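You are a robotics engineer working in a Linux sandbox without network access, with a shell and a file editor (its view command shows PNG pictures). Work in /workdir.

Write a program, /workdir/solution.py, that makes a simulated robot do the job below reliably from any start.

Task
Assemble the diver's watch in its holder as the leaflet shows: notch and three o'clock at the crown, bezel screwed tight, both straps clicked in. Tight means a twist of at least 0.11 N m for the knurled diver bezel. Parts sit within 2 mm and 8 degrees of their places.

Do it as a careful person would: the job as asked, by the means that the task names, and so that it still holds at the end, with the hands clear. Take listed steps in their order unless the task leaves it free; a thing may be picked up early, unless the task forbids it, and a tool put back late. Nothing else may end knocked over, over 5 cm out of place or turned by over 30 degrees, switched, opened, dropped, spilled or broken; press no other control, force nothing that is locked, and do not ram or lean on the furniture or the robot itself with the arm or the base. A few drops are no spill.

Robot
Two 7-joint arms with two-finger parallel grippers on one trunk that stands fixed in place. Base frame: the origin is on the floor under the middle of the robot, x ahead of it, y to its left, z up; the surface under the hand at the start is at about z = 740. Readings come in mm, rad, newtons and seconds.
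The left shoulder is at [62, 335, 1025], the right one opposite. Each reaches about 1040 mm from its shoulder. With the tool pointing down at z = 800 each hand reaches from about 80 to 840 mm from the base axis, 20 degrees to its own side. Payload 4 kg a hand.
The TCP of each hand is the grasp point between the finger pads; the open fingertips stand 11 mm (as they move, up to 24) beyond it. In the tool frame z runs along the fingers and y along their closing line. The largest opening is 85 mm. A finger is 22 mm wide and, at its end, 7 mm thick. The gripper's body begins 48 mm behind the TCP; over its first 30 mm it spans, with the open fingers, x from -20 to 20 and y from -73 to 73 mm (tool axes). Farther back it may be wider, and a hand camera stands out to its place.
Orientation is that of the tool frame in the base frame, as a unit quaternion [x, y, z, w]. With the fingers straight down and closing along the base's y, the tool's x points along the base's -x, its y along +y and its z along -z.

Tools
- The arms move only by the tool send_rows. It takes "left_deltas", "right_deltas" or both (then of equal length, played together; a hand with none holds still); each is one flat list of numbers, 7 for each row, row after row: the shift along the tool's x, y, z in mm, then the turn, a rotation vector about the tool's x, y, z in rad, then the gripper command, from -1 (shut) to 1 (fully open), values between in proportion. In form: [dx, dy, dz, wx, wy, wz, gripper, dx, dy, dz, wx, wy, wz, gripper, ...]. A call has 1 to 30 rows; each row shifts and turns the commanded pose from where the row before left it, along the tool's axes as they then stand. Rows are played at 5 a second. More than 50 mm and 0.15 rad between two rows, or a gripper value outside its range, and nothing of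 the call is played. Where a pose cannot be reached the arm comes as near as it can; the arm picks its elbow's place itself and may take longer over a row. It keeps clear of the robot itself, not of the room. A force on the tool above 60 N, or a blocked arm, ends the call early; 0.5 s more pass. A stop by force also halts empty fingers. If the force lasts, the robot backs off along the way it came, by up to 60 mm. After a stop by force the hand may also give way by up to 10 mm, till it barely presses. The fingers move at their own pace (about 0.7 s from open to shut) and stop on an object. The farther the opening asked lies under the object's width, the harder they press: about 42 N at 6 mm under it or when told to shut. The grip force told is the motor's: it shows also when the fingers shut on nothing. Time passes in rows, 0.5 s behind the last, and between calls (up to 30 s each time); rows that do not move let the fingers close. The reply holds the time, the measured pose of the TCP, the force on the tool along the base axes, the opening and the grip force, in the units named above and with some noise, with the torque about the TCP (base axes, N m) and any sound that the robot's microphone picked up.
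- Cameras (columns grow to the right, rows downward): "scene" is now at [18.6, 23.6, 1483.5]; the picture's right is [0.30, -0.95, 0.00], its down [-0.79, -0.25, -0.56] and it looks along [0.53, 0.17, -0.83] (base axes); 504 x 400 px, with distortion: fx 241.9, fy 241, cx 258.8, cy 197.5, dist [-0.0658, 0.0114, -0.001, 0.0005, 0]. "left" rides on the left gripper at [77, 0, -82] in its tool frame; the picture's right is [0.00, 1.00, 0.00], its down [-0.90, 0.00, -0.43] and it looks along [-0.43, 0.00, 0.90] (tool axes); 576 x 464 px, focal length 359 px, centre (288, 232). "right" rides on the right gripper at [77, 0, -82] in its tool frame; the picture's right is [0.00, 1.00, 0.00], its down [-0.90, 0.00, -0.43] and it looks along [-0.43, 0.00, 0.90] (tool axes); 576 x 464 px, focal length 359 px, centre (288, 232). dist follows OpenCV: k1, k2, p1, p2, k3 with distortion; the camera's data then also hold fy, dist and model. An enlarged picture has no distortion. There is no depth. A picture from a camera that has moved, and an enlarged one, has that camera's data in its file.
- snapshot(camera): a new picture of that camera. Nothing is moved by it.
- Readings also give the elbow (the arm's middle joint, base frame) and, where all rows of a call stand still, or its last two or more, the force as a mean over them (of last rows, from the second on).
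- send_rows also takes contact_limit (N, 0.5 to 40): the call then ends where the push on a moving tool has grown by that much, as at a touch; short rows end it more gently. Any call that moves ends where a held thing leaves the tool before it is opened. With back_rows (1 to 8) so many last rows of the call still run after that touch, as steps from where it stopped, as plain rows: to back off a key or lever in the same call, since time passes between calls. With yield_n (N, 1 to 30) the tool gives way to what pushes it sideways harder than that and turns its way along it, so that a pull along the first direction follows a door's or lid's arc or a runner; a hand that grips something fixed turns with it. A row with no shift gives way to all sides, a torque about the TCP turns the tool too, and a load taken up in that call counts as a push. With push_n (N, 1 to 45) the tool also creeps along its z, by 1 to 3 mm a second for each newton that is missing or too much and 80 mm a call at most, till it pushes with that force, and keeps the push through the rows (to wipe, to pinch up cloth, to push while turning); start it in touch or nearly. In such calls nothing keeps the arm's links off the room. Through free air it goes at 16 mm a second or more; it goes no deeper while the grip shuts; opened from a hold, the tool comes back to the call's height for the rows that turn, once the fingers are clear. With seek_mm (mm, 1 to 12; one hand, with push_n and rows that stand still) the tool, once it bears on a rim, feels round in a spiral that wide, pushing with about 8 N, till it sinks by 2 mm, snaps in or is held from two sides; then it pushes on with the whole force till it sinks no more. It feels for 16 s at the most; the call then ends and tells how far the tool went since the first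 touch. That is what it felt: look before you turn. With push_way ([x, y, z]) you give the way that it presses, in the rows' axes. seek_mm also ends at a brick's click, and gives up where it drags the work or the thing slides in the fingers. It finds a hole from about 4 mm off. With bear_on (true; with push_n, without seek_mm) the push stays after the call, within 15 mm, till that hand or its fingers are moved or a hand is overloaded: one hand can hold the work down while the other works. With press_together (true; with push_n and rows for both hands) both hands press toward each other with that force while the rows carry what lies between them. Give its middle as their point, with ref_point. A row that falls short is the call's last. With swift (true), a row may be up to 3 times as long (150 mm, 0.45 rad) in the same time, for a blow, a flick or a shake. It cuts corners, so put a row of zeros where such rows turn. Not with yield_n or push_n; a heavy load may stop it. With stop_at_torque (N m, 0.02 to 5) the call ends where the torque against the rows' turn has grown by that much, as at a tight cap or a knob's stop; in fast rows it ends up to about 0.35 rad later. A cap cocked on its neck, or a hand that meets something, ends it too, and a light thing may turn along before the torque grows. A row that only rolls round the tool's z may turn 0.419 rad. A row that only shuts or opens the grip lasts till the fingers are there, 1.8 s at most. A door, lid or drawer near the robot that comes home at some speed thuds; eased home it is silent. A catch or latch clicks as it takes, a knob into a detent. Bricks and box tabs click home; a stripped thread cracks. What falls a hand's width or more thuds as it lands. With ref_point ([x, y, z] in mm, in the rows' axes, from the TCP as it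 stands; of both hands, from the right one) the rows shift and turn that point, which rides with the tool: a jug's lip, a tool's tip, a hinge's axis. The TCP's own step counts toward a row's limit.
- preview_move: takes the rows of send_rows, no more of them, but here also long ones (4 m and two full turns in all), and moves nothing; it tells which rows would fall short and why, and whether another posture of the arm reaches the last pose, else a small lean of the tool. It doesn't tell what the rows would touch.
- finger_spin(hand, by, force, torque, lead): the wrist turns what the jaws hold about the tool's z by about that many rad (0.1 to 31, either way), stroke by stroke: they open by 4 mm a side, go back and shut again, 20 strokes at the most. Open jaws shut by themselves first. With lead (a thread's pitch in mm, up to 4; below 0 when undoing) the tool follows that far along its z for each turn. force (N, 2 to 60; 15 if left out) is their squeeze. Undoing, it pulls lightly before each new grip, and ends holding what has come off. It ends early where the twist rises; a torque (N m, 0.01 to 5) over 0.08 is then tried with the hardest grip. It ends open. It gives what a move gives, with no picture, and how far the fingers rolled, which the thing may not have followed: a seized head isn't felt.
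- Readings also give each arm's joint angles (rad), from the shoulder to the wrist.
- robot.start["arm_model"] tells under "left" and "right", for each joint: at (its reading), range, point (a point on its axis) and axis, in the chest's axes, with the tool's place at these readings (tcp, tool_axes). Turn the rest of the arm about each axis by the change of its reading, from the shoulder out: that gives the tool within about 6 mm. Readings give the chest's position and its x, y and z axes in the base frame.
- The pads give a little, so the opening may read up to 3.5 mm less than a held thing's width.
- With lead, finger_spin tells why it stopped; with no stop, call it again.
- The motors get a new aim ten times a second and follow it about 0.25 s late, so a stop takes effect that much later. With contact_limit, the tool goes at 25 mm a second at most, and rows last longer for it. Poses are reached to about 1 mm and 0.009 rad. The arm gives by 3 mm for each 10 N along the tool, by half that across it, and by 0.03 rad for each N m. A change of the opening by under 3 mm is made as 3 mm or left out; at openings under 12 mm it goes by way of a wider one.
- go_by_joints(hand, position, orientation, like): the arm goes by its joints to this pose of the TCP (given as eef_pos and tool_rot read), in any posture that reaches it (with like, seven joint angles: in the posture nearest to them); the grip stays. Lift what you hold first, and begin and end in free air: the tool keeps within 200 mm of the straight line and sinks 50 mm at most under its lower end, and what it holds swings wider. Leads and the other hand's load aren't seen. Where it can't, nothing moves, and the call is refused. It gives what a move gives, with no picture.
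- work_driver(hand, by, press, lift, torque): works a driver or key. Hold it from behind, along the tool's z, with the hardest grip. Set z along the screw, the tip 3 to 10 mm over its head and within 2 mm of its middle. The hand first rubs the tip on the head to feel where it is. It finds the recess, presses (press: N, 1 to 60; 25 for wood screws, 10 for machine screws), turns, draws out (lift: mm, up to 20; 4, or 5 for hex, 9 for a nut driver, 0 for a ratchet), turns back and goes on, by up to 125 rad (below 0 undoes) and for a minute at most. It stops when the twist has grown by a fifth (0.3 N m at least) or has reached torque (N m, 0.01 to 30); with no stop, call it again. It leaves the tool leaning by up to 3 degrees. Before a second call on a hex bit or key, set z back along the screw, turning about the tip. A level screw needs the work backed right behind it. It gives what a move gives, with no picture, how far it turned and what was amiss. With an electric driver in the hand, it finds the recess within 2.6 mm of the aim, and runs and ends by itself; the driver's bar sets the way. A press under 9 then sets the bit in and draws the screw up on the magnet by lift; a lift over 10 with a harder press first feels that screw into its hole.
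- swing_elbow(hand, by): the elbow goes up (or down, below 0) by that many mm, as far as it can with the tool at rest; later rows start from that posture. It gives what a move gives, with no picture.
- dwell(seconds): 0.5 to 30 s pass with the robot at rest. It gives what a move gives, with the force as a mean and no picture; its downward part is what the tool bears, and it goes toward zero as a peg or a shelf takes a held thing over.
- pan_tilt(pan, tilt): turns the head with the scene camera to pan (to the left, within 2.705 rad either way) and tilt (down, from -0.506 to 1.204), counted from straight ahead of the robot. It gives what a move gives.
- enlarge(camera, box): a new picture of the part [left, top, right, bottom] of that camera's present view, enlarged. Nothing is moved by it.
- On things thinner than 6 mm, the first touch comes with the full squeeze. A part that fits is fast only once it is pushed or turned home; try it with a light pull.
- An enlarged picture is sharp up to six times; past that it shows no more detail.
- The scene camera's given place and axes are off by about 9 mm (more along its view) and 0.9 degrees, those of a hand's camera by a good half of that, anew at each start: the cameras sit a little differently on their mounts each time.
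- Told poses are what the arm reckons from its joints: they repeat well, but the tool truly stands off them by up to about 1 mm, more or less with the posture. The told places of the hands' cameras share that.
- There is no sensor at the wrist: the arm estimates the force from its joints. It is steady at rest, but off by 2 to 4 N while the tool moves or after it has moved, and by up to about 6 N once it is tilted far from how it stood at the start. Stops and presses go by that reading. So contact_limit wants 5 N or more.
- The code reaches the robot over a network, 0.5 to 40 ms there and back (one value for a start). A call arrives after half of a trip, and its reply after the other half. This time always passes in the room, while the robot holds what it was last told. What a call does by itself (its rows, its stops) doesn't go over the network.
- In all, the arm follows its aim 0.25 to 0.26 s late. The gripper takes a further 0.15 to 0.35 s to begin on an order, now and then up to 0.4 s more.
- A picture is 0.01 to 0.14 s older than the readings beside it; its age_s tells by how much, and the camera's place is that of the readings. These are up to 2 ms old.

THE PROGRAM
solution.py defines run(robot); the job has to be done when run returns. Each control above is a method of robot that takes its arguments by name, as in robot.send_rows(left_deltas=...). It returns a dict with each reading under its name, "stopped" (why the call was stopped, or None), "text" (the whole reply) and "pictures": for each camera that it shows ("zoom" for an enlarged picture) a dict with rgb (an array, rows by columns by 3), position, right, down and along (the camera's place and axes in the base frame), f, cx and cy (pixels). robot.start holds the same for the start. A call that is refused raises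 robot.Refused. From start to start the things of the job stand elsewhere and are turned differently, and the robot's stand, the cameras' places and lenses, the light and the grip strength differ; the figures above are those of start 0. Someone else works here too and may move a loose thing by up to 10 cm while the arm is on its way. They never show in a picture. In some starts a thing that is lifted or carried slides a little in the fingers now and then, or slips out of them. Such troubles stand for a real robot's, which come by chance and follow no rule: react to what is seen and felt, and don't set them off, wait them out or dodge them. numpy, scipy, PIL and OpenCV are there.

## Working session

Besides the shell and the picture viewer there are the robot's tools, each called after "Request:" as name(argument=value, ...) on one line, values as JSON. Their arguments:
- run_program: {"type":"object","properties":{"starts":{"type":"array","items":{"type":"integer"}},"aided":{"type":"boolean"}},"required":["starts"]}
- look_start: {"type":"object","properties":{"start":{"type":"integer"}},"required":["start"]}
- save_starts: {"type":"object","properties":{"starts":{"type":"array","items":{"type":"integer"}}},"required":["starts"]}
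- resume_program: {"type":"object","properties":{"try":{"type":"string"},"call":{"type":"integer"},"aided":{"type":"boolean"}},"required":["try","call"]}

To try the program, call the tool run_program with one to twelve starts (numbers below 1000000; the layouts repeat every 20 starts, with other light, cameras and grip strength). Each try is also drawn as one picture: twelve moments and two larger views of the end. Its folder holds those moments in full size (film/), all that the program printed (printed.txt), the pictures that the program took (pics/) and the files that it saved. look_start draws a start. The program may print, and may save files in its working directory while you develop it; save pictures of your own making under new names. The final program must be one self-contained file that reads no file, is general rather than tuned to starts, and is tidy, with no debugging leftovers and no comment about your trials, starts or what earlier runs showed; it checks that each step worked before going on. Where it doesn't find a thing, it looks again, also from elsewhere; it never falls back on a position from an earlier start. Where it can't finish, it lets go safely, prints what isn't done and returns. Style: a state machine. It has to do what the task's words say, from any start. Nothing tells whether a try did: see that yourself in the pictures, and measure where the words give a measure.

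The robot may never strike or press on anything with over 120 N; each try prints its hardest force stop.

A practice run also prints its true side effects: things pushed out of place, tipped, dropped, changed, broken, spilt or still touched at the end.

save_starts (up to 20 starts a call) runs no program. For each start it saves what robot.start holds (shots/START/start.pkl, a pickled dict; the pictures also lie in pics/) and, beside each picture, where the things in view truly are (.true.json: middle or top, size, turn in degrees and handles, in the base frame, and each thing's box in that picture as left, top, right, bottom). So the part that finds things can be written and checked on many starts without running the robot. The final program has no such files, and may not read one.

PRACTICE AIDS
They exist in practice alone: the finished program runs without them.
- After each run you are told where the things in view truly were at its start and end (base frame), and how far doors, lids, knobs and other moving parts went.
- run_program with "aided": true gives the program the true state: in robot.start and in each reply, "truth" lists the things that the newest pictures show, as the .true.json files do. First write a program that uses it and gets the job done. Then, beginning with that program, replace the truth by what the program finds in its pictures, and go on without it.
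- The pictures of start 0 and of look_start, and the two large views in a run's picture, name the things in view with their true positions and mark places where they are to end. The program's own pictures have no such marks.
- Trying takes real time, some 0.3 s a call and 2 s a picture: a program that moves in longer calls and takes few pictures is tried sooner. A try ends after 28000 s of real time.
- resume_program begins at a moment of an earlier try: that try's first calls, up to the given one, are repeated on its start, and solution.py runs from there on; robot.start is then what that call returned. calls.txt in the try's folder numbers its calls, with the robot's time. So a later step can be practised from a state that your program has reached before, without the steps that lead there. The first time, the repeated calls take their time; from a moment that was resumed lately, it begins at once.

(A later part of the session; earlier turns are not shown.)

```bash
cd /workdir; cat dev/build.sh; cat src/z_debug.py
```

```text
#!/bin/bash
cd /workdir
if [ "$1" = final ]; then cat src/[a-e]_*.py > solution.py; else cat src/[a-e]_*.py src/z_debug.py > solution.py; [ -n "$1" ] && echo "$1" >> solution.py; fi
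python3 -m py_compile solution.py && wc -l solution.py


# ======== development only ========
import pickle as _pk, time as _time, traceback as _tb
np.set_printoptions(suppress=True, precision=2, linewidth=200)
_D = dict(job=None, n=0, views=0, state="", log=open("log.txt", "w"), truth={})
def _log(*a):
    print(*a, file=_D["log"], flush=True)
def _ps(p): return "%s yaw %.1f tilt %.1f" % (p.p, p.yaw, p.tilt)
def _rel(p):
    j = _D["job"]
    return _ps(j.holder.inverse() * p) if j and j.holder else _ps(p)
_call = Arm.call
def _dcall(self, control, **k):
    r = _call(self, control, **k); _D["n"] += 1
    extra = [x for x in r["text"].splitlines() if x.startswith(("heard", "stopped")) or "leant" in x or "out of reach" in x and control == "send_rows"]
    if extra: _log("      !", _D["n"], control, [x[:160] for x in extra])
    if control == "send_rows" and _D["state"] in ("CLICK", "TIGHTEN", "SLIDE_IN", "LAY_ON", "CENTRE", "SQUARE", "NUDGE", "FEEL", "DRAG", "STIR", "SHOVE") and _D["job"].holder:
        h = _D["job"].holder
        _log("      .", _D["n"], "tips", h.local(self.tips), "b %.1f" % wrap(self.tool.yaw - h.yaw), "F", self.force @ h.R, "Mz", self.twist, "w", self.width, self.read("grip_force"))
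    if control != "enlarge" and _D["state"] == "TURN_OVER":
        _log("      .", _D["n"], self.hand, "tips", self.tips, "z", self.tool.R[:, 2], "off %.1f" % np.linalg.norm(self.tool.p - self.aim.p), "F", self.force, "w", self.width, self.read("grip_force"), self.read("joint angles"), self.read("elbow"))
    if "left_elbow" in r and r["left_elbow"][1] > _D.get("elbow", 300) + 10:
        _D["elbow"] = r["left_elbow"][1]; _log("      elbow", r["left_elbow"], self.tool.p, r["left_joint angles"])
    for t in r.get("truth", []):
        if any(w in t["name"] for w in ("diver", "casing", "dial movement", "orange dial", "parts board")):
            v = (t["centre"], t["yaw"], t["tilt"], t["foot_top_z"])
            if _D["truth"].get(t["name"]) != v:
                _D["truth"][t["name"]] = v; _log("      T", t["name"], *v)
    return r
Arm.call = _dcall
_picture = Arm.picture
def _dpicture(self, *a):
    v = _picture(self, *a); _D["views"] += 1; v.id = _D["views"]
    j = _D["job"]; P = lambda p: None if p is None else (p.p, p.R)
    _pk.dump(dict(rgb=v.raw, f=v.f, centre=v.centre, tool=P(v.tool), width=v.width, mount=P(v.camera.mount), gain=v.camera.gain.copy(),
                  state=_D["state"], step=len(STEPS) - len(j.steps), holder=P(j.holder), case=P(j.case), held=P(j.held), part=P(j.part), truth=dict(_D["truth"])),
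             open("v%03d.pkl" % v.id, "wb"))
    return v
Arm.picture = _dpicture
_fit = fit
def fit(views, thing, pose, doubt, others=(), about=None):
    p, met = _fit(views, thing, pose, doubt, others, about)
    d = (about or pose).inverse() * p * pose.inverse() * (about or pose)
    _log("    fit", thing.name, [v.id for v in views], _rel(p), "met %.2f" % met, "moved", d.p, Rotation.from_matrix(d.R).as_rotvec(degrees=True))
    _pk.dump((thing.name, [v.id for v in views], (p.p, p.R), met, (pose.p, pose.R), doubt, [(t.name, (q.p, q.R)) for t, q in others], about and (about.p, about.R), _D["state"]), open("fits.pkl", "ab"))
    return p, met
_turned = turned_to_key
def turned_to_key(views, thing, pose):
    r = _turned(views, thing, pose); _log("    key", thing.name, "%.2f" % r[1]); return r
_calibrate = calibrate
def calibrate(camera, told, holder, sightings):
    h, miss = _calibrate(camera, told, holder, sightings)
    d = told.inverse() * camera.mount
    _log("    cal", d.p, Rotation.from_matrix(d.R).as_rotvec(degrees=True), _ps(h), "miss %.2f" % miss)
    return h, miss
_survey = survey
def survey(views, things, middle, taken, bounds=(-np.inf, np.inf), changed=None):
    r = _survey(views, things, middle, taken, bounds, changed)
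    if changed is not None: _log("    stray", _D["job"].stray)
    if changed is not None: cv2.imwrite("changed%03d.png" % views[0].id, np.uint8(changed * 255))
    for t, ps_ in r.items(): _log("    survey", t.name, [(*np.round(p.p[:2]).tolist(), round(p.yaw)) for p in ps_])
    return r
_land = Arm.land
def _dland(self, goal, *a, **k):
    n = _D["n"]
    try: _land(self, goal, *a, **k)
    finally:
        t = [0, 0, tip_length(self.width)]
        _log("    land", _D["n"] - n, self.tool(t) - goal(t), "yaw %.2f" % wrap(self.tool.yaw - goal.yaw), "F", self.force)
Arm.land = _dland
_P = lambda p: None if p is None else (p.p, p.R)
_Q = lambda p: None if p is None else Pose(*p)
def _snap(j, name):
    a = j.arm
    _pk.dump(dict(n=_D["n"], state=name, step=len(STEPS) - len(j.steps), holder=_P(j.holder), case=_P(j.case), part=_P(j.part), held=_P(j.held), placed=j.placed,
                  places={t.name: [_P(p) for p in ps] for t, ps in j.places.items()}, aim=_P(a.aim), opening=a.opening, shoulder=a.shoulder, told=_P(a.told_mount), mount=_P(a.camera.mount),
                  gain=a.camera.gain.copy(), frame=a.frame, focus=a.focus, centre=a.centre, heard=a.heard, boards=[(BOARDS.index(b), _P(p)) for b, p in j.boards], grip3=j.grip and (_P(j.grip.tool), j.grip.width, _P(j.grip.part), _P(j.grip.laid), j.grip.waist and vars(j.grip.waist), j.grip.grounded), troubles=j.troubles, lost_at=_P(j.lost_at), tries={k.name: v for k, v in j.tries.items() if k.name != name}), open("snap.pkl", "ab"))
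def _restore(robot, d):
    _init = Arm.__init__
    def init(a, robot, hand):
        a.robot, a.hand, a.reading, a.heard = robot, hand, robot.start, d["heard"]
        if hand == "right":
            a.shoulder = d["shoulder"] * [1, -1, 1]
            if "right_eef_pos" in robot.start: a.aim, a.opening = a.tool, min(85, a.width)
            return
        a.aim, a.opening, a.shoulder, a.told_mount = _Q(d["aim"]) or a.tool, d["opening"], d["shoulder"], _Q(d["told"])
        a.camera = Camera(_Q(d["mount"])); a.camera.gain = d["gain"] if "gain" in d else 1.08 / d["white"]; a.frame, a.focus, a.centre = d["frame"], d["focus"], d["centre"]
    Arm.__init__ = init
    j = Assembly(robot); _D["n"] = d["n"]; _D["job"] = j
    j.steps = STEPS[d["step"]:]; j.calibrated = True; j.arm.set_out = j.arm.aim.p
    j.holder, j.case, j.part, j.held, j.placed = _Q(d["holder"]), _Q(d["case"]), _Q(d["part"]), _Q(d["held"]), d["placed"]
    by = {t.name: t for t in SURVEY_ORDER + [HOLDER]}
    j.places = {by[k]: [_Q(p) for p in v] for k, v in d["places"].items()}
    j.tries = Counter({State[k]: v for k, v in d["tries"].items()})
    j.boards = [(BOARDS[i], _Q(p)) for i, p in d.get("boards", [])]; j.troubles = d.get("troubles", 0); j.lost_at = _Q(d.get("lost_at"))
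    g = d.get("grip3"); j.grip = g and Grip(_Q(g[0]), g[1], _Q(g[2]), _Q(g[3]), g[4] and Waist(**g[4]), g[5])
    return j
def _resume(b):
    import base64
    d = _D["snap"] = _pk.loads(base64.b64decode(b))
    return lambda robot: _restore(robot, d).run(State[d["state"]])
def _wrap(name):
    f = getattr(Assembly, name.lower())
    def g(self):
        _D["job"], _D["state"] = self, name
        _snap(self, name)
        if _D.get("stop") == (name, len(STEPS) - len(self.steps)): return State.END
        _log("%s %s  call %d t %.0f cpu %.0f w %.1f/%.1f" % (name, self.step.thing.name if self.steps else "", _D["n"], self.arm.reading["time_s"], _time.process_time(), self.arm.width, self.arm.reading["left_grip_force"]),
             ("holder " + _ps(self.holder)) if name == "FIND" and len(self.steps) == 9 else "")
        try: return f(self)
        except Exception as e:
            _log("  TROUBLE", repr(e)); raise
    setattr(Assembly, name.lower(), g)
for _s in State:
    if hasattr(Assembly, _s.name.lower()): _wrap(_s.name)
_best = Assembly.best_grip
def _dbest(self):
    x = _best(self)
    if x: _log("    grip of", "part", _ps(self.part), "side %.0f" % x.tool.yaw, "tips", x.tool([0, 0, tip_length(x.width)]) - self.part.p, "w %.1f" % x.width, "FACE" if not x.waist else "pitch %d" % x.waist.pitch, "aside" if x.laid else "", "grounded", x.grounded)
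    else: _log("    grip of none, part", _ps(self.part))
    return x
Assembly.best_grip = _dbest
def _stress(drops=1, only=range(9), seed=0):
    rng = np.random.default_rng(seed + int(_time.time())); done = Counter(); cross = Arm.cross_to
    def cross_to(a, goal):
        j = _D["job"]; n = len(STEPS) - len(j.steps)
        if j.held is None or _D["state"] not in ("SET_DOWN", "SLIDE_IN", "LAY_ON") or done[n] >= drops or n not in only: return cross(a, goal)
        done[n] += 1; j.troubles = 0
        way = a.way_to(goal, 25, 8); k = int(rng.integers(0, max(1, len(way) - 1)))
        rows = list(a.rows_to(goal, 25, 8))[:k + 3]
        _log("  DROP at row", k, "of", len(way))
        a.opening, a.set_out = a.width - 3, way[0].p
        a.call("send_rows", left_deltas=[float(v) for i, r in enumerate(rows) for v in (*r, ((j.grip.width + 8) if i >= k else j.grip.width - j.step.squeeze) / 42.5 - 1)])
        a.opening, a.aim = j.grip.width + 8, a.tool
        a.move(rest=3, may_stop=True)
        raise Trouble("dropped on purpose")
    Arm.cross_to = cross_to

def _flip(only=(0, 1, 2, 6)):
    done = set(); pick = Assembly.pick
    def p(j):
        n = len(STEPS) - len(j.steps); s = pick(j)
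        if n in only and n not in done and s is j.step.put:
            done.add(n); j.troubles = 1; j.tries[State.RECOVER] += 1; _log("  FLIP"); return State.TURN_OVER
        return s
    Assembly.pick = p

_leave = Assembly.leave
def _dleave(j):
    if not j.steps and j.arm.width > 20:
        for step in STEPS[7:]:
            seat = j.case * Pose(step.seat)
            views = j.views_of((seat.p + j.holder.p) / 2 + UP * 6, j.holder.yaw, 70 + abs(step.seat[1]))
            p, met = fit(views, step.thing, seat, step.thing.doubt(1.5, .8, 1, 3), [w for w in j.watch if w[0] is not step.thing])
            _log("  FINAL", step.thing.name, _ps(seat.inverse() * p), "%.2f" % met)
    return _leave(j)
Assembly.leave = _dleave

def _resume_any(bs):
    import base64
    ds = [_pk.loads(base64.b64decode(b)) for b in bs]
    def go(robot):
        d = min(ds, key=lambda d: math.dist(d["aim"][0], robot.start["left_eef_pos"]) + abs(d.get("t", robot.start["time_s"]) - robot.start["time_s"]))
        _restore(robot, d).run(State[d["state"]])
    return go

def _reverse():
    hole, n = hole_is_ahead, [0]
    def wrong(view, case):
        n[0] += 1
        return hole(view, case) != (n[0] == 1)
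    globals()["hole_is_ahead"] = wrong
    _D["stop"] = ("FIND", 1)

def _misplace(yaw):
    _D["stop"] = ("FIND", 1); carry = Assembly.carry_to; n = [0]
    def wrong(j, target):
        n[0] += 1
        return carry(j, target.facing(target.yaw + yaw) if n[0] == 1 else target)
    Assembly.carry_to = wrong
```

```bash
cd /workdir; dev/build.sh '_stress(drops=1, only=(4, 5)); _D["stop"] = ("FIND", 6)'; cat src/d_arm.py
```

```text
2211 solution.py
# ---------------------------------------------------------------- the arm

DOWN = np.diag([1.0, -1.0, -1.0])      # fingers down, the camera on the side of +x
UPRIGHT_REACH = (245.0, 705.0)         # nearer to the shoulder or farther from it, the hand has to lean
WRIST_TURN = 140.0                     # how far to either side of the arm's direction the camera can stand
WRIST_TO_TIPS = 330.0
SMALL_STEP = 2.3                       # the shortest step that the arm follows well


def closing_along(bearing):
    """To which side the camera stands when the fingers close along a bearing."""
    return wrap(bearing + 115, 180) - 25


class Trouble(Exception):
    """Something did not go as planned."""


class Arm:
    """An arm with its gripper and camera. Keeps track of the pose that it has commanded."""

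    def __init__(self, robot, hand):
        self.robot, self.hand, self.reading, self.heard = robot, hand, robot.start, ""
        self.aim = self.tool
        self.set_out = self.aim.p             # where the last move began
        self.opening = min(self.width, 85.0)
        chest = Pose(robot.start["chest position"], np.array(robot.start["chest axes"]).T)
        self.shoulder = chest(robot.start["arm_model"][hand]["point"][1])
        picture = robot.start["pictures"][hand]
        self.told_mount = self.tool.inverse() * self.camera_of(picture)
        self.camera = Camera(self.told_mount)
        self.frame = np.array(picture["rgb"].shape[1::-1])
        self.focus, self.centre = picture["f"], np.array([picture["cx"], picture["cy"]])

    def read(self, name):
        return self.reading.get(f"{self.hand}_{name}")

    @staticmethod
    def camera_of(picture):
        axes = np.c_[picture["right"], picture["down"], picture["along"]]
        return Pose(picture["position"], Rotation.from_matrix(axes).as_matrix())

    @property
    def tool(self):
        return Pose(self.read("eef_pos"), Rotation.from_quat(self.read("tool_rot")).as_matrix())

    @property
    def width(self):
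        return self.read("width")

    @property
    def tips(self):
        return self.tool([0, 0, tip_length(self.width)])

    @property
    def force(self):
        return np.array(self.read("mean force") or self.read("wrist_force"))

    @property
    def twist(self):
        return self.read("moment")[2]

    @property
    def holds(self):
        return self.read("grip_force") > 2.5 and self.width > 3

    def call(self, control, **arguments):
        reply = getattr(self.robot, control)(**arguments)
        self.heard += "".join(line for line in reply["text"].splitlines() if line.startswith("heard"))
        if "left_eef_pos" in reply:
            self.reading = reply
        return reply

    def bearing(self, pose):
        """To which side of the hand the camera stands, within the range that the wrist can turn through."""
        middle = -15 if self.hand == "left" else 50
        return wrap(pose.yaw - middle) + middle

    def azimuth(self, point):
        return bearing_of(np.subtract(point[:2], self.shoulder[:2]))

    def lean(self, point):
        """How far the fingers have to tip outwards to reach a point."""
        away = math.dist(point[:2], self.shoulder[:2])
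        return math.degrees(math.asin(np.clip((away - np.clip(away, *UPRIGHT_REACH)) / WRIST_TO_TIPS, -0.5, 0.5)))

    def over(self, tips, side, width, pitch=0):
        """The tool's pose with the fingertips at a point and the camera to that side.

        With a pitch the fingers point that much towards the side, and their low corners are at the point.
        """
        azimuth = self.azimuth(tips)
        if pitch:
            return Pose(tips, turn(z=side) @ turn(y=-pitch) @ DOWN) * Pose((11, 0, -tip_length(width)))
        axes = turn(z=azimuth) @ turn(y=-self.lean(tips)) @ turn(z=side - azimuth) @ DOWN
        return Pose(tips, axes) * Pose((0, 0, -tip_length(width)))

    def way_to(self, goal, step, turn_step):
        """Evenly spaced poses from the commanded one to a goal, turning the way that the wrist can."""
        start, sides = self.aim, (self.bearing(self.aim), self.bearing(goal))
        first, last = turn(z=-sides[0]) @ start.R, turn(z=-sides[1]) @ goal.R
        nod = Rotation.from_matrix(last @ first.T).as_rotvec(degrees=True)
        count = math.ceil(max(np.linalg.norm(goal.p - start.p) / step,
                              (abs(sides[1] - sides[0]) + np.linalg.norm(nod)) / turn_step, 0.5))
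        return [Pose(start.p + share * (goal.p - start.p),
                     turn(z=sides[0] + share * (sides[1] - sides[0])) @ turn(*(share * nod)) @ first)
                for share in np.arange(1, count + 1) / count]

    def rows_to(self, goal, step, turn_step):
        for pose in self.way_to(goal, step, turn_step):
            change, self.aim = self.aim.inverse() * pose, pose
            yield [*change.p, *Rotation.from_matrix(change.R).as_rotvec()]

    def move(self, *goals, step=25.0, turn_step=8.0, rest=1, may_stop=False, **options):
        """Go through the goals, then stand still for some rows. Tells whether the move was stopped."""
        self.set_out = self.aim.p
        rows = [row for goal in goals for row in self.rows_to(goal, step, turn_step)] + [[0] * 6] * rest
        fell_short = False
        for first in range(0, len(rows), 30):
            numbers = [float(v) for row in rows[first:first + 30] for v in (*row, self.opening / 42.5 - 1)]
            reply = self.call("send_rows", **{f"{self.hand}_deltas": numbers}, **options)
            if reply["stopped"]:
                self.aim = self.tool
                if may_stop:
                    return True
                raise Trouble(reply["stopped"])
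            fell_short |= "out of reach" in reply["text"]
        if fell_short:
            miss, self.aim = self.aim.inverse() * self.tool, self.tool
            if not may_stop and (np.linalg.norm(miss.p) > 4 or Rotation.from_matrix(miss.R).magnitude() > 0.05):
                raise Trouble("the place is out of reach")
        return False

    def cross_to(self, goal):
        """Move in legs, and raise the elbow whenever a turn of the hand has swung it out towards the wall."""
        outside = self.hand == "left" and max(self.aim.p[1], goal.p[1]) > self.shoulder[1]
        for leg in self.way_to(goal, *((100, 24) if outside else (1000, 48))):
            elbow = Pose(self.shoulder, turn(z=self.azimuth(self.tool.p))).local(self.read("elbow"))
            if elbow[1] > (12 if outside else 20) and self.hand == "left" and self.tool.tilt < 30:
                self.call("swing_elbow", hand=self.hand, by=40)
            self.move(leg)

    def swing_to(self, goal):
        """Go by the joints, into the posture that has the elbow up and so away from any wall."""
        azimuth = math.radians(self.azimuth(goal.p))
        posture = [-azimuth, 0.4, 0, 1.8, 0, 1, azimuth - math.radians(self.bearing(goal))]
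        stopped = self.call("go_by_joints", hand=self.hand, position=goal.p.tolist(), like=posture,
                            orientation=Rotation.from_matrix(goal.R).as_quat().tolist())["stopped"]
        self.aim = self.tool
        if stopped:
            raise Trouble(stopped)
        self.move(rest=2)

    def waiting_by(self, point):
        """A pose with the fingers down, out of the other hand's way, from which to turn and point at that place."""
        return self.over([point[0] - 80, self.shoulder[1], point[2] + 60], 0, 0)

    def stand_up(self, point):
        """If the fingers point sideways at that place, draw them back and turn them down."""
        if self.tool.tilt > 45:
            self.move(self.tool * Pose((0, 0, -60)), step=10, may_stop=True)
            self.cross_to(self.waiting_by(point))

    def shift(self, by, **options):
        return self.move(self.aim.shifted(by), **options)

    def relax(self):
        """Stop pushing: command the pose that the hand has."""
        self.move(Pose(self.tool.p, self.aim.R), step=4, may_stop=True)

    def rise(self, by):
        """Straight up, gently when it is not far."""
        if by > 1:
            self.shift(UP * by, step=6 if by < 40 else 12, rest=0)

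    def open_to(self, width):
        if abs(width - self.opening) > 0.1:
            self.opening = float(np.clip(width, 0, 85))
            if self.move(rest=3, may_stop=True):
                self.move(rest=3, may_stop=True)

    def land(self, goal, within=0.3, askew=2.0, back=UP):
        """Come to a pose exactly: each approach scatters a little, so repeat it until one is good."""
        tips = [0, 0, tip_length(self.width)]
        short = 0
        for attempt in range(12):
            self.move(goal.shifted(3 * back), goal, step=6)
            miss, turned = self.tool(tips) - goal(tips), wrap(self.tool.yaw - goal.yaw)
            if max(math.hypot(*miss[:2]) / within, abs(turned) / askew) < 1 + attempt / 12 and abs(miss[2]) < 0.4:
                return
            short = short + 1 if miss @ back > 1 else 0
            if short > 2 or miss @ back > 2.5 and self.force @ back > 3:
                break
            share = max(0.3, 0.8 / (attempt + 1))
            self.aim = Pose(self.aim.p + share * miss, turn(z=share * turned) @ self.aim.R)
        if np.linalg.norm(miss) > 1:
            raise Trouble("something is in the way of the hand")

    def feel(self, way, depth, limit):
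        """Step along a way until the push has grown to the limit. Returns the push."""
        self.move(rest=2)
        idle, push, count = self.force, 0.0, math.ceil(depth / SMALL_STEP)
        for _ in range(count):
            self.shift(way * SMALL_STEP, rest=2)
            push = (idle - self.force) @ way
            if push > limit:
                break
        return push

    def picture(self, corner, share):
        """An enlarged picture of a share of the camera's view, from that corner on."""
        corner = np.clip(corner, 0, (1 - share) * self.frame)
        bounds = [round(v) for v in (*corner, *(corner + share * self.frame))]
        picture = self.call("enlarge", camera=self.hand, box=bounds)["pictures"]["zoom"]
        axes = self.camera_of(picture).R @ self.told_mount.R.T
        return View(self.camera, picture, Pose(self.tool.p, axes), self.width)

    def look(self, point, size):
        """An enlarged picture that shows at least size mm round a point."""
        seen = (self.tool * self.camera.mount).local(point)
        share = np.clip(self.focus * size / seen[2] / self.frame[1], 1 / 6, 1)
        return self.picture(self.centre + self.focus * seen[:2] / seen[2] - share * self.frame / 2, share)

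    def unwind(self, goal=None):
        """Lift the empty hand and give the arm its usual posture, where it is or high above a pose of the tool."""
        self.shift(UP * max(0, TABLE_Z + 150 - self.tips[2]), step=12, may_stop=True)
        self.open_to(85)
        self.swing_to(goal.shifted(UP * 130) if goal else self.over(self.tips + UP * 30, 0, 85))

    def look_down_from(self, eye):
        """Enlarged pictures that together show all there is under a place, bar the strip behind the fingers."""
        self.rise(TABLE_Z + 150 - self.tips[2])
        self.open_to(85)
        self.swing_to(Pose(eye, turn(z=-90) @ DOWN) * self.told_mount.inverse())
        views = [self.picture(self.frame * [across, down], 0.38) for down in (0, 0.36) for across in (0, 0.31, 0.62)]
        self.swing_to(self.over([*eye[:2], TABLE_Z + 180], 0, 85))
        return views

    def park(self):
        """Up and out of the other hand's way, to its own side."""
        self.rise(TABLE_Z + 260 - self.tips[2])
        self.cross_to(Pose([self.aim.p[0], 1.15 * self.shoulder[1], self.aim.p[2]], self.aim.R))
```

Request:
run_program(starts=[163,172,165,168,171,170], aided=true)

```text
start 163: the program ran to its end; ended at 650 s after 437 calls; force stops 0; side effects: pw crystal is still touched; picture: runs/092_start163/film.png
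truly, at the start (base frame, mm): steel diver case middle [619.0, 285.0, 765.0], turned -96.0 degrees; notched casing ring middle [588.0, 362.0, 761.0], turned -96.0 degrees; blue dial movement middle [526.0, 294.0, 763.0], turned -96.0 degrees; stemmed diver crown middle [608.0, 32.0, 763.0], turned -101.0 degrees; orange dial ring middle [479.0, 373.0, 760.0], turned -96.0 degrees; thick diver crystal middle [437.0, 303.0, 761.0], turned -96.0 degrees; knurled diver bezel middle [592.0, -44.0, 763.0], turned -101.0 degrees; short diver strap middle [472.0, 54.0, 762.0], turned -101.0 degrees; long diver strap middle [455.0, -16.0, 761.0], turned -101.0 degrees; case parts board middle [535.0, 330.0, 750.0], turned -96.0 degrees; strap parts board middle [506.0, 10.0, 752.0], turned -101.0 degrees; clock battery middle [407.0, -227.0, 761.0], turned -90.0 degrees; rubber shaft washer middle [407.0, -305.0, 760.0], turned -90.0 degrees; leaflet middle [819.0, 226.0, 873.0], turned -84.0 degrees; washer board middle [407.0, -315.0, 750.0], turned -90.0 degrees
truly, at the end (base frame, mm): steel diver case middle [520.0, 155.0, 770.0], turned -92.0 degrees; notched casing ring middle [520.0, 155.0, 768.0], turned -92.0 degrees; blue dial movement middle [520.0, 155.0, 769.0], turned -92.0 degrees; stemmed diver crown middle [519.0, 135.0, 768.0], turned -92.0 degrees; orange dial ring middle [520.0, 154.0, 772.0], turned -111.0 degrees; thick diver crystal middle [520.0, 155.0, 775.0], turned -119.0 degrees; knurled diver bezel middle [592.0, -44.0, 763.0], turned -101.0 degrees; short diver strap middle [472.0, 54.0, 762.0], turned -101.0 degrees; long diver strap middle [455.0, -16.0, 761.0], turned -101.0 degrees; strap parts board middle [506.0, 10.0, 752.0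], turned -101.0 degrees; case parts board middle [535.0, 330.0, 750.0], turned -96.0 degrees; leaflet middle [819.0, 226.0, 873.0], turned -84.0 degrees; knurled shaft nut middle [407.0, -415.0, 762.0], turned -90.0 degrees; brass shaft washer middle [407.0, -360.0, 760.0], turned -90.0 degrees; rubber shaft washer middle [407.0, -305.0, 760.0], turned -90.0 degrees; washer board middle [407.0, -315.0, 750.0], turned -90.0 degrees
SET_DOWN, dial ring: dropped on purpose
CHECK, dial ring: it is not at its seat
SET_DOWN, crystal: dropped on purpose
FEEL, crystal: the fingers met nothing

start 172: the program ran to its end; ended at 991 s after 593 calls; force stops 0; side effects: pw crystal is still touched; picture: runs/092_start172/film.png
truly, at the start (base frame, mm): steel diver case middle [548.0, 285.0, 765.0], turned -85.0 degrees; notched casing ring middle [504.0, 355.0, 761.0], turned -85.0 degrees; blue dial movement middle [456.0, 277.0, 763.0], turned -85.0 degrees; stemmed diver crown middle [548.0, -8.0, 763.0], turned -114.0 degrees; orange dial ring middle [394.0, 345.0, 760.0], turned -85.0 degrees; thick diver crystal middle [366.0, 268.0, 761.0], turned -85.0 degrees; knurled diver bezel middle [517.0, -79.0, 763.0], turned -114.0 degrees; short diver strap middle [420.0, 42.0, 762.0], turned -114.0 degrees; long diver strap middle [388.0, -23.0, 761.0], turned -114.0 degrees; strap parts board middle [444.0, -8.0, 752.0], turned -114.0 degrees; clock battery middle [307.0, -227.0, 761.0], turned -90.0 degrees; case parts board middle [457.0, 313.0, 750.0], turned -85.0 degrees; rubber shaft washer middle [307.0, -305.0, 760.0], turned -90.0 degrees; washer board middle [307.0, -315.0, 750.0], turned -90.0 degrees; blue dial pan middle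 [470.0, -330.0, 760.0], turned -90.0 degrees; leaflet middle [745.0, 197.0, 873.0], turned -92.0 degrees
truly, at the end (base frame, mm): steel diver case middle [420.0, 156.0, 770.0], turned -90.0 degrees; notched casing ring middle [420.0, 156.0, 768.0], turned -89.0 degrees; blue dial movement middle [420.0, 156.0, 769.0], turned -91.0 degrees; stemmed diver crown middle [420.0, 136.0, 768.0], turned -90.0 degrees; orange dial ring middle [420.0, 156.0, 773.0], turned -122.0 degrees; thick diver crystal middle [420.0, 156.0, 775.0], turned -105.0 degrees; knurled diver bezel middle [517.0, -79.0, 763.0], turned -114.0 degrees; short diver strap middle [420.0, 42.0, 762.0], turned -114.0 degrees; long diver strap middle [388.0, -23.0, 761.0], turned -114.0 degrees; case parts board middle [457.0, 313.0, 750.0], turned -85.0 degrees; strap parts board middle [444.0, -8.0, 752.0], turned -114.0 degrees; knurled shaft nut middle [307.0, -415.0, 762.0], turned -90.0 degrees; brass shaft washer middle [307.0, -360.0, 760.0], turned -90.0 degrees; rubber shaft washer middle [307.0, -305.0, 760.0], turned -90.0 degrees; blue dial pan middle [470.0, -330.0, 760.0], turned -90.0 degrees; washer board middle [307.0, -315.0, 750.0], turned -90.0 degrees
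SET_DOWN, case: stopped in row 8 (left hand): the held thing left the tool; the commanded pose is now the measured one
CHECK, case: the case is not seated in the holder
SET_DOWN, dial ring: dropped on purpose
CHECK, dial ring: it is not at its seat
SET_DOWN, crystal: dropped on purpose
FEEL, crystal: the fingers met nothing

start 165: the program ran to its end; ended at 614 s after 409 calls; force stops 0; side effects: pw crystal is still touched; picture: runs/092_start165/film.png
truly, at the start (base frame, mm): steel diver case middle [626.0, 300.0, 765.0], turned -85.0 degrees; notched casing ring middle [582.0, 370.0, 761.0], turned -85.0 degrees; blue dial movement middle [534.0, 291.0, 763.0], turned -85.0 degrees; stemmed diver crown middle [594.0, 49.0, 763.0], turned -90.0 degrees; orange dial ring middle [472.0, 360.0, 760.0], turned -85.0 degrees; thick diver crystal middle [444.0, 283.0, 761.0], turned -85.0 degrees; knurled diver bezel middle [595.0, -28.0, 763.0], turned -90.0 degrees; short diver strap middle [457.0, 44.0, 762.0], turned -90.0 degrees; long diver strap middle [455.0, -28.0, 761.0], turned -90.0 degrees; clock battery middle [407.0, -177.0, 761.0], turned -90.0 degrees; strap parts board middle [499.0, 8.0, 752.0], turned -90.0 degrees; rubber shaft washer middle [407.0, -255.0, 760.0], turned -90.0 degrees; washer board middle [407.0, -265.0, 750.0], turned -90.0 degrees; brass shaft washer middle [407.0, -310.0, 760.0], turned -90.0 degrees; case parts board middle [535.0, 327.0, 750.0], turned -85.0 degrees; blue dial pan middle [570.0, -280.0, 760.0], turned -90.0 degrees
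truly, at the end (base frame, mm): steel diver case middle [520.0, 206.0, 770.0], turned -90.0 degrees; notched casing ring middle [520.0, 206.0, 768.0], turned -89.0 degrees; blue dial movement middle [520.0, 206.0, 769.0], turned -91.0 degrees; stemmed diver crown middle [520.0, 186.0, 768.0], turned -90.0 degrees; orange dial ring middle [520.0, 206.0, 773.0], turned -109.0 degrees; thick diver crystal middle [520.0, 206.0, 775.0], turned 55.0 degrees; knurled diver bezel middle [595.0, -28.0, 763.0], turned -90.0 degrees; short diver strap middle [457.0, 44.0, 762.0], turned -90.0 degrees; long diver strap middle [455.0, -28.0, 761.0], turned -90.0 degrees; case parts board middle [535.0, 328.0, 750.0], turned -85.0 degrees; strap parts board middle [499.0, 8.0, 752.0], turned -90.0 degrees; knurled shaft nut middle [407.0, -365.0, 762.0], turned -90.0 degrees; brass shaft washer middle [407.0, -310.0, 760.0], turned -90.0 degrees; rubber shaft washer middle [407.0, -255.0, 760.0], turned -90.0 degrees; washer board middle [407.0, -265.0, 750.0], turned -90.0 degrees; leaflet middle [849.0, 244.0, 873.0], turned -82.0 degrees
SET_DOWN, dial ring: dropped on purpose
CHECK, dial ring: it is not at its seat
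SET_DOWN, crystal: dropped on purpose
FEEL, crystal: the fingers met nothing

start 168: the program ran to its end; ended at 690 s after 452 calls; force stops 0; side effects: pw crystal is still touched; picture: runs/092_start168/film.png
truly, at the start (base frame, mm): steel diver case middle [664.0, 270.0, 765.0], turned -90.0 degrees; notched casing ring middle [627.0, 344.0, 761.0], turned -90.0 degrees; blue dial movement middle [571.0, 270.0, 763.0], turned -90.0 degrees; stemmed diver crown middle [694.0, -19.0, 763.0], turned -113.0 degrees; orange dial ring middle [517.0, 344.0, 760.0], turned -90.0 degrees; thick diver crystal middle [481.0, 270.0, 761.0], turned -90.0 degrees; knurled diver bezel middle [663.0, -90.0, 763.0], turned -113.0 degrees; short diver strap middle [565.0, 31.0, 762.0], turned -113.0 degrees; long diver strap middle [534.0, -34.0, 761.0], turned -113.0 degrees; case parts board middle [577.0, 306.0, 750.0], turned -90.0 degrees; clock battery middle [507.0, -227.0, 761.0], turned -90.0 degrees; strap parts board middle [590.0, -19.0, 752.0], turned -113.0 degrees; rubber shaft washer middle [507.0, -305.0, 760.0], turned -90.0 degrees
truly, at the end (base frame, mm): steel diver case middle [620.0, 155.0, 770.0], turned -91.0 degrees; notched casing ring middle [621.0, 155.0, 768.0], turned -90.0 degrees; blue dial movement middle [620.0, 155.0, 769.0], turned -90.0 degrees; stemmed diver crown middle [620.0, 135.0, 768.0], turned -89.0 degrees; orange dial ring middle [621.0, 155.0, 773.0], turned -109.0 degrees; thick diver crystal middle [620.0, 155.0, 775.0], turned 121.0 degrees; knurled diver bezel middle [663.0, -90.0, 763.0], turned -113.0 degrees; short diver strap middle [565.0, 31.0, 762.0], turned -113.0 degrees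; long diver strap middle [534.0, -34.0, 761.0], turned -113.0 degrees; case parts board middle [577.0, 306.0, 750.0], turned -90.0 degrees; strap parts board middle [590.0, -19.0, 752.0], turned -113.0 degrees; leaflet middle [942.0, 45.0, 873.0], turned -89.0 degrees; knurled shaft nut middle [507.0, -415.0, 762.0], turned -90.0 degrees; brass shaft washer middle [507.0, -360.0, 760.0], turned -90.0 degrees; rubber shaft washer middle [507.0, -305.0, 760.0], turned -90.0 degrees; washer board middle [507.0, -315.0, 750.0], turned -90.0 degrees
SET_DOWN, dial ring: dropped on purpose
CHECK, dial ring: it is not at its seat
SET_DOWN, crystal: dropped on purpose
FEEL, crystal: the fingers met nothing
PICK, crystal: something is in the way of the hand

start 171: the program ran to its end; ended at 952 s after 635 calls; force stops 0; side effects: pw crystal is still touched; picture: runs/092_start171/film.png
truly, at the start (base frame, mm): steel diver case middle [534.0, 263.0, 765.0], turned -88.0 degrees; notched casing ring middle [493.0, 336.0, 761.0], turned -88.0 degrees; blue dial movement middle [441.0, 260.0, 763.0], turned -88.0 degrees; stemmed diver crown middle [555.0, 79.0, 763.0], turned -87.0 degrees; orange dial ring middle [383.0, 332.0, 760.0], turned -88.0 degrees; thick diver crystal middle [351.0, 257.0, 761.0], turned -88.0 degrees; knurled diver bezel middle [559.0, 1.0, 763.0], turned -87.0 degrees; short diver strap middle [418.0, 66.0, 762.0], turned -87.0 degrees; long diver strap middle [419.0, -6.0, 761.0], turned -87.0 degrees; case parts board middle [445.0, 296.0, 750.0], turned -88.0 degrees; strap parts board middle [462.0, 32.0, 752.0], turned -87.0 degrees; clock battery middle [357.0, -227.0, 761.0], turned -90.0 degrees; rubber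 shaft washer middle [357.0, -305.0, 760.0], turned -90.0 degrees; washer board middle [357.0, -315.0, 750.0], turned -90.0 degrees; brass shaft washer middle [357.0, -360.0, 760.0], turned -90.0 degrees; blue dial pan middle [520.0, -330.0, 760.0], turned -90.0 degrees
truly, at the end (base frame, mm): steel diver case middle [469.0, 155.0, 770.0], turned -90.0 degrees; notched casing ring middle [469.0, 155.0, 768.0], turned -90.0 degrees; blue dial movement middle [469.0, 155.0, 769.0], turned -91.0 degrees; stemmed diver crown middle [469.0, 134.0, 768.0], turned -91.0 degrees; orange dial ring middle [469.0, 154.0, 772.0], turned -99.0 degrees; thick diver crystal middle [469.0, 155.0, 775.0], turned -118.0 degrees; knurled diver bezel middle [559.0, 1.0, 763.0], turned -87.0 degrees; short diver strap middle [418.0, 66.0, 762.0], turned -87.0 degrees; long diver strap middle [419.0, -6.0, 761.0], turned -87.0 degrees; strap parts board middle [462.0, 32.0, 752.0], turned -87.0 degrees; case parts board middle [445.0, 296.0, 750.0], turned -88.0 degrees; knurled shaft nut middle [357.0, -415.0, 762.0], turned -90.0 degrees; brass shaft washer middle [357.0, -360.0, 760.0], turned -90.0 degrees; rubber shaft washer middle [357.0, -305.0, 760.0], turned -90.0 degrees; washer board middle [357.0, -315.0, 750.0], turned -90.0 degrees; clock battery middle [357.0, -227.0, 761.0], turned -90.0 degrees
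SLIDE_IN, crown: stopped in row 4 (left hand): the held thing left the tool; the commanded pose is now the measured one
CHECK, crown: it is not at its seat
SET_ASIDE, crown: it does not come to lie flat
SET_ASIDE, crown: it does not come to lie flat
SET_ASIDE, crown: it does not come to lie flat
SET_DOWN, dial ring: dropped on purpose
CHECK, dial ring: it is not at its seat
SET_DOWN, crystal: dropped on purpose
FEEL, crystal: the fingers met nothing

start 170: the program ran to its end; ended at 805 s after 523 calls; force stops 0; side effects: pw crystal is still touched; picture: runs/092_start170/film.png
truly, at the start (base frame, mm): steel diver case middle [679.0, 284.0, 765.0], turned -94.0 degrees; notched casing ring middle [647.0, 361.0, 761.0], turned -94.0 degrees; blue dial movement middle [586.0, 291.0, 763.0], turned -94.0 degrees; stemmed diver crown middle [692.0, 59.0, 763.0], turned -81.0 degrees; orange dial ring middle [537.0, 369.0, 760.0], turned -94.0 degrees; thick diver crystal middle [497.0, 298.0, 761.0], turned -94.0 degrees; knurled diver bezel middle [703.0, -18.0, 763.0], turned -81.0 degrees; short diver strap middle [557.0, 33.0, 762.0], turned -81.0 degrees; long diver strap middle [565.0, -39.0, 761.0], turned -81.0 degrees; clock battery middle [457.0, -227.0, 761.0], turned -90.0 degrees; strap parts board middle [604.0, 3.0, 752.0], turned -81.0 degrees; rubber shaft washer middle [457.0, -305.0, 760.0], turned -90.0 degrees; washer board middle [457.0, -315.0, 750.0], turned -90.0 degrees; case parts board middle [594.0, 327.0, 750.0], turned -94.0 degrees; brass shaft washer middle [457.0, -360.0, 760.0], turned -90.0 degrees; blue dial pan middle [620.0, -330.0, 760.0], turned -90.0 degrees
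truly, at the end (base frame, mm): steel diver case middle [571.0, 155.0, 770.0], turned -91.0 degrees; notched casing ring middle [570.0, 155.0, 768.0], turned -91.0 degrees; blue dial movement middle [571.0, 155.0, 769.0], turned -90.0 degrees; stemmed diver crown middle [570.0, 135.0, 768.0], turned -91.0 degrees; orange dial ring middle [571.0, 155.0, 772.0], turned -79.0 degrees; thick diver crystal middle [570.0, 155.0, 775.0], turned -98.0 degrees; knurled diver bezel middle [703.0, -18.0, 763.0], turned -81.0 degrees; short diver strap middle [557.0, 33.0, 762.0], turned -81.0 degrees; long diver strap middle [565.0, -39.0, 761.0], turned -81.0 degrees; strap parts board middle [604.0, 3.0, 752.0], turned -81.0 degrees; case parts board middle [594.0, 327.0, 750.0], turned -94.0 degrees; knurled shaft nut middle [457.0, -415.0, 762.0], turned -90.0 degrees; brass shaft washer middle [457.0, -360.0, 760.0], turned -90.0 degrees; rubber shaft washer middle [457.0, -305.0, 760.0], turned -90.0 degrees; washer board middle [457.0, -315.0, 750.0], turned -90.0 degrees; clock battery middle [457.0, -227.0, 761.0], turned -90.0 degrees
SET_DOWN, dial ring: dropped on purpose
CHECK, dial ring: it is not at its seat
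SET_DOWN, crystal: dropped on purpose
FEEL, crystal: the fingers met nothing
```

```bash
cd /workdir; for d in runs/092_*; do echo == $d; grep -cE "pitch [1-9]" $d/log.txt; grep -E "leant|blocked|out of reach|elbow" $d/log.txt | cut -c1-200 | head -5; done
```

```text
== runs/092_start163
2
      elbow [26.8, 350.9, 1444.0] [ 415.2  181.5 1092.6] [0.422, -0.089, -0.147, 1.89, 0.271, 0.976, -0.682]
      elbow [329.1, 405.9, 1339.9] [552.6 411.6 809.1] [-0.257, 0.728, -0.148, 1.635, 0.147, 0.787, 1.705]
== runs/092_start165
2
      elbow [27.9, 350.0, 1444.0] [ 415.   178.9 1093.3] [0.429, -0.087, -0.154, 1.887, 0.281, 0.981, -0.698]
      elbow [324.0, 387.1, 1347.9] [537.3 410.4 809.4] [-0.192, 0.696, -0.037, 1.691, 0.037, 0.756, 1.614]
== runs/092_start168
2
      elbow [29.1, 349.0, 1444.2] [ 415.9  179.1 1093.3] [0.398, -0.084, -0.173, 1.88, 0.265, 0.983, -0.679]
      elbow [350.0, 364.0, 1328.1] [585.  388.8 810. ] [-0.098, 0.766, 0.023, 1.531, -0.014, 0.841, 1.695]
      elbow [360.0, 379.0, 1314.9] [588.8 293.  808.8] [-0.143, 0.813, -0.361, 1.503, 0.333, 0.89, 1.241]
== runs/092_start170
2
      elbow [149.0, 319.0, 1436.2] [ 450.2 -386.3 1044.5] [0.192, 0.206, 0.524, 1.536, -0.105, 1.429, -2.805]
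      elbow [28.0, 348.0, 1444.0] [ 414.9  179.6 1092.8] [0.361, -0.084, -0.202, 1.88, 0.257, 0.983, -0.672]
      elbow [361.2, 401.8, 1310.0] [609.8 408.7 807.8] [-0.216, 0.829, -0.127, 1.41, 0.117, 0.911, 1.707]
      ! 293 send_rows ['the left upper arm leant on something, up to 17 N']
      elbow [362.1, 435.9, 1298.1] [622.9 402.7 814. ] [-0.318, 0.871, -0.36, 1.356, 0.342, 0.969, 1.539]
== runs/092_start171
2
      elbow [28.0, 348.1, 1444.1] [ 416.8  179.3 1093.9] [0.356, -0.082, -0.213, 1.876, 0.265, 0.983, -0.681]
      elbow [278.9, 375.1, 1381.0] [450.9 380.3 808.8] [-0.178, 0.56, -0.061, 2.005, 0.058, 0.576, 1.607]
      elbow [261.8, 386.2, 1390.2] [422.1 378.5 809. ] [-0.246, 0.522, -0.147, 2.101, 0.145, 0.522, 1.532]
== runs/092_start172
3
      elbow [117.0, 326.0, 1442.0] [ 375.9   11.4 1011. ] [0.183, 0.129, 0.515, 1.576, -0.065, 1.45, -2.805]
      elbow [28.2, 349.0, 1444.0] [ 415.7  178.4 1093.6] [0.38, -0.084, -0.195, 1.881, 0.269, 0.981, -0.688]
      elbow [283.1, 380.9, 1378.2] [459.5 396.1 809.6] [-0.202, 0.576, -0.049, 1.963, 0.044, 0.607, 1.602]
      elbow [241.1, 396.0, 1399.1] [378.  347.9 809.8] [-0.319, 0.482, -0.337, 2.239, 0.344, 0.466, 1.182]
```

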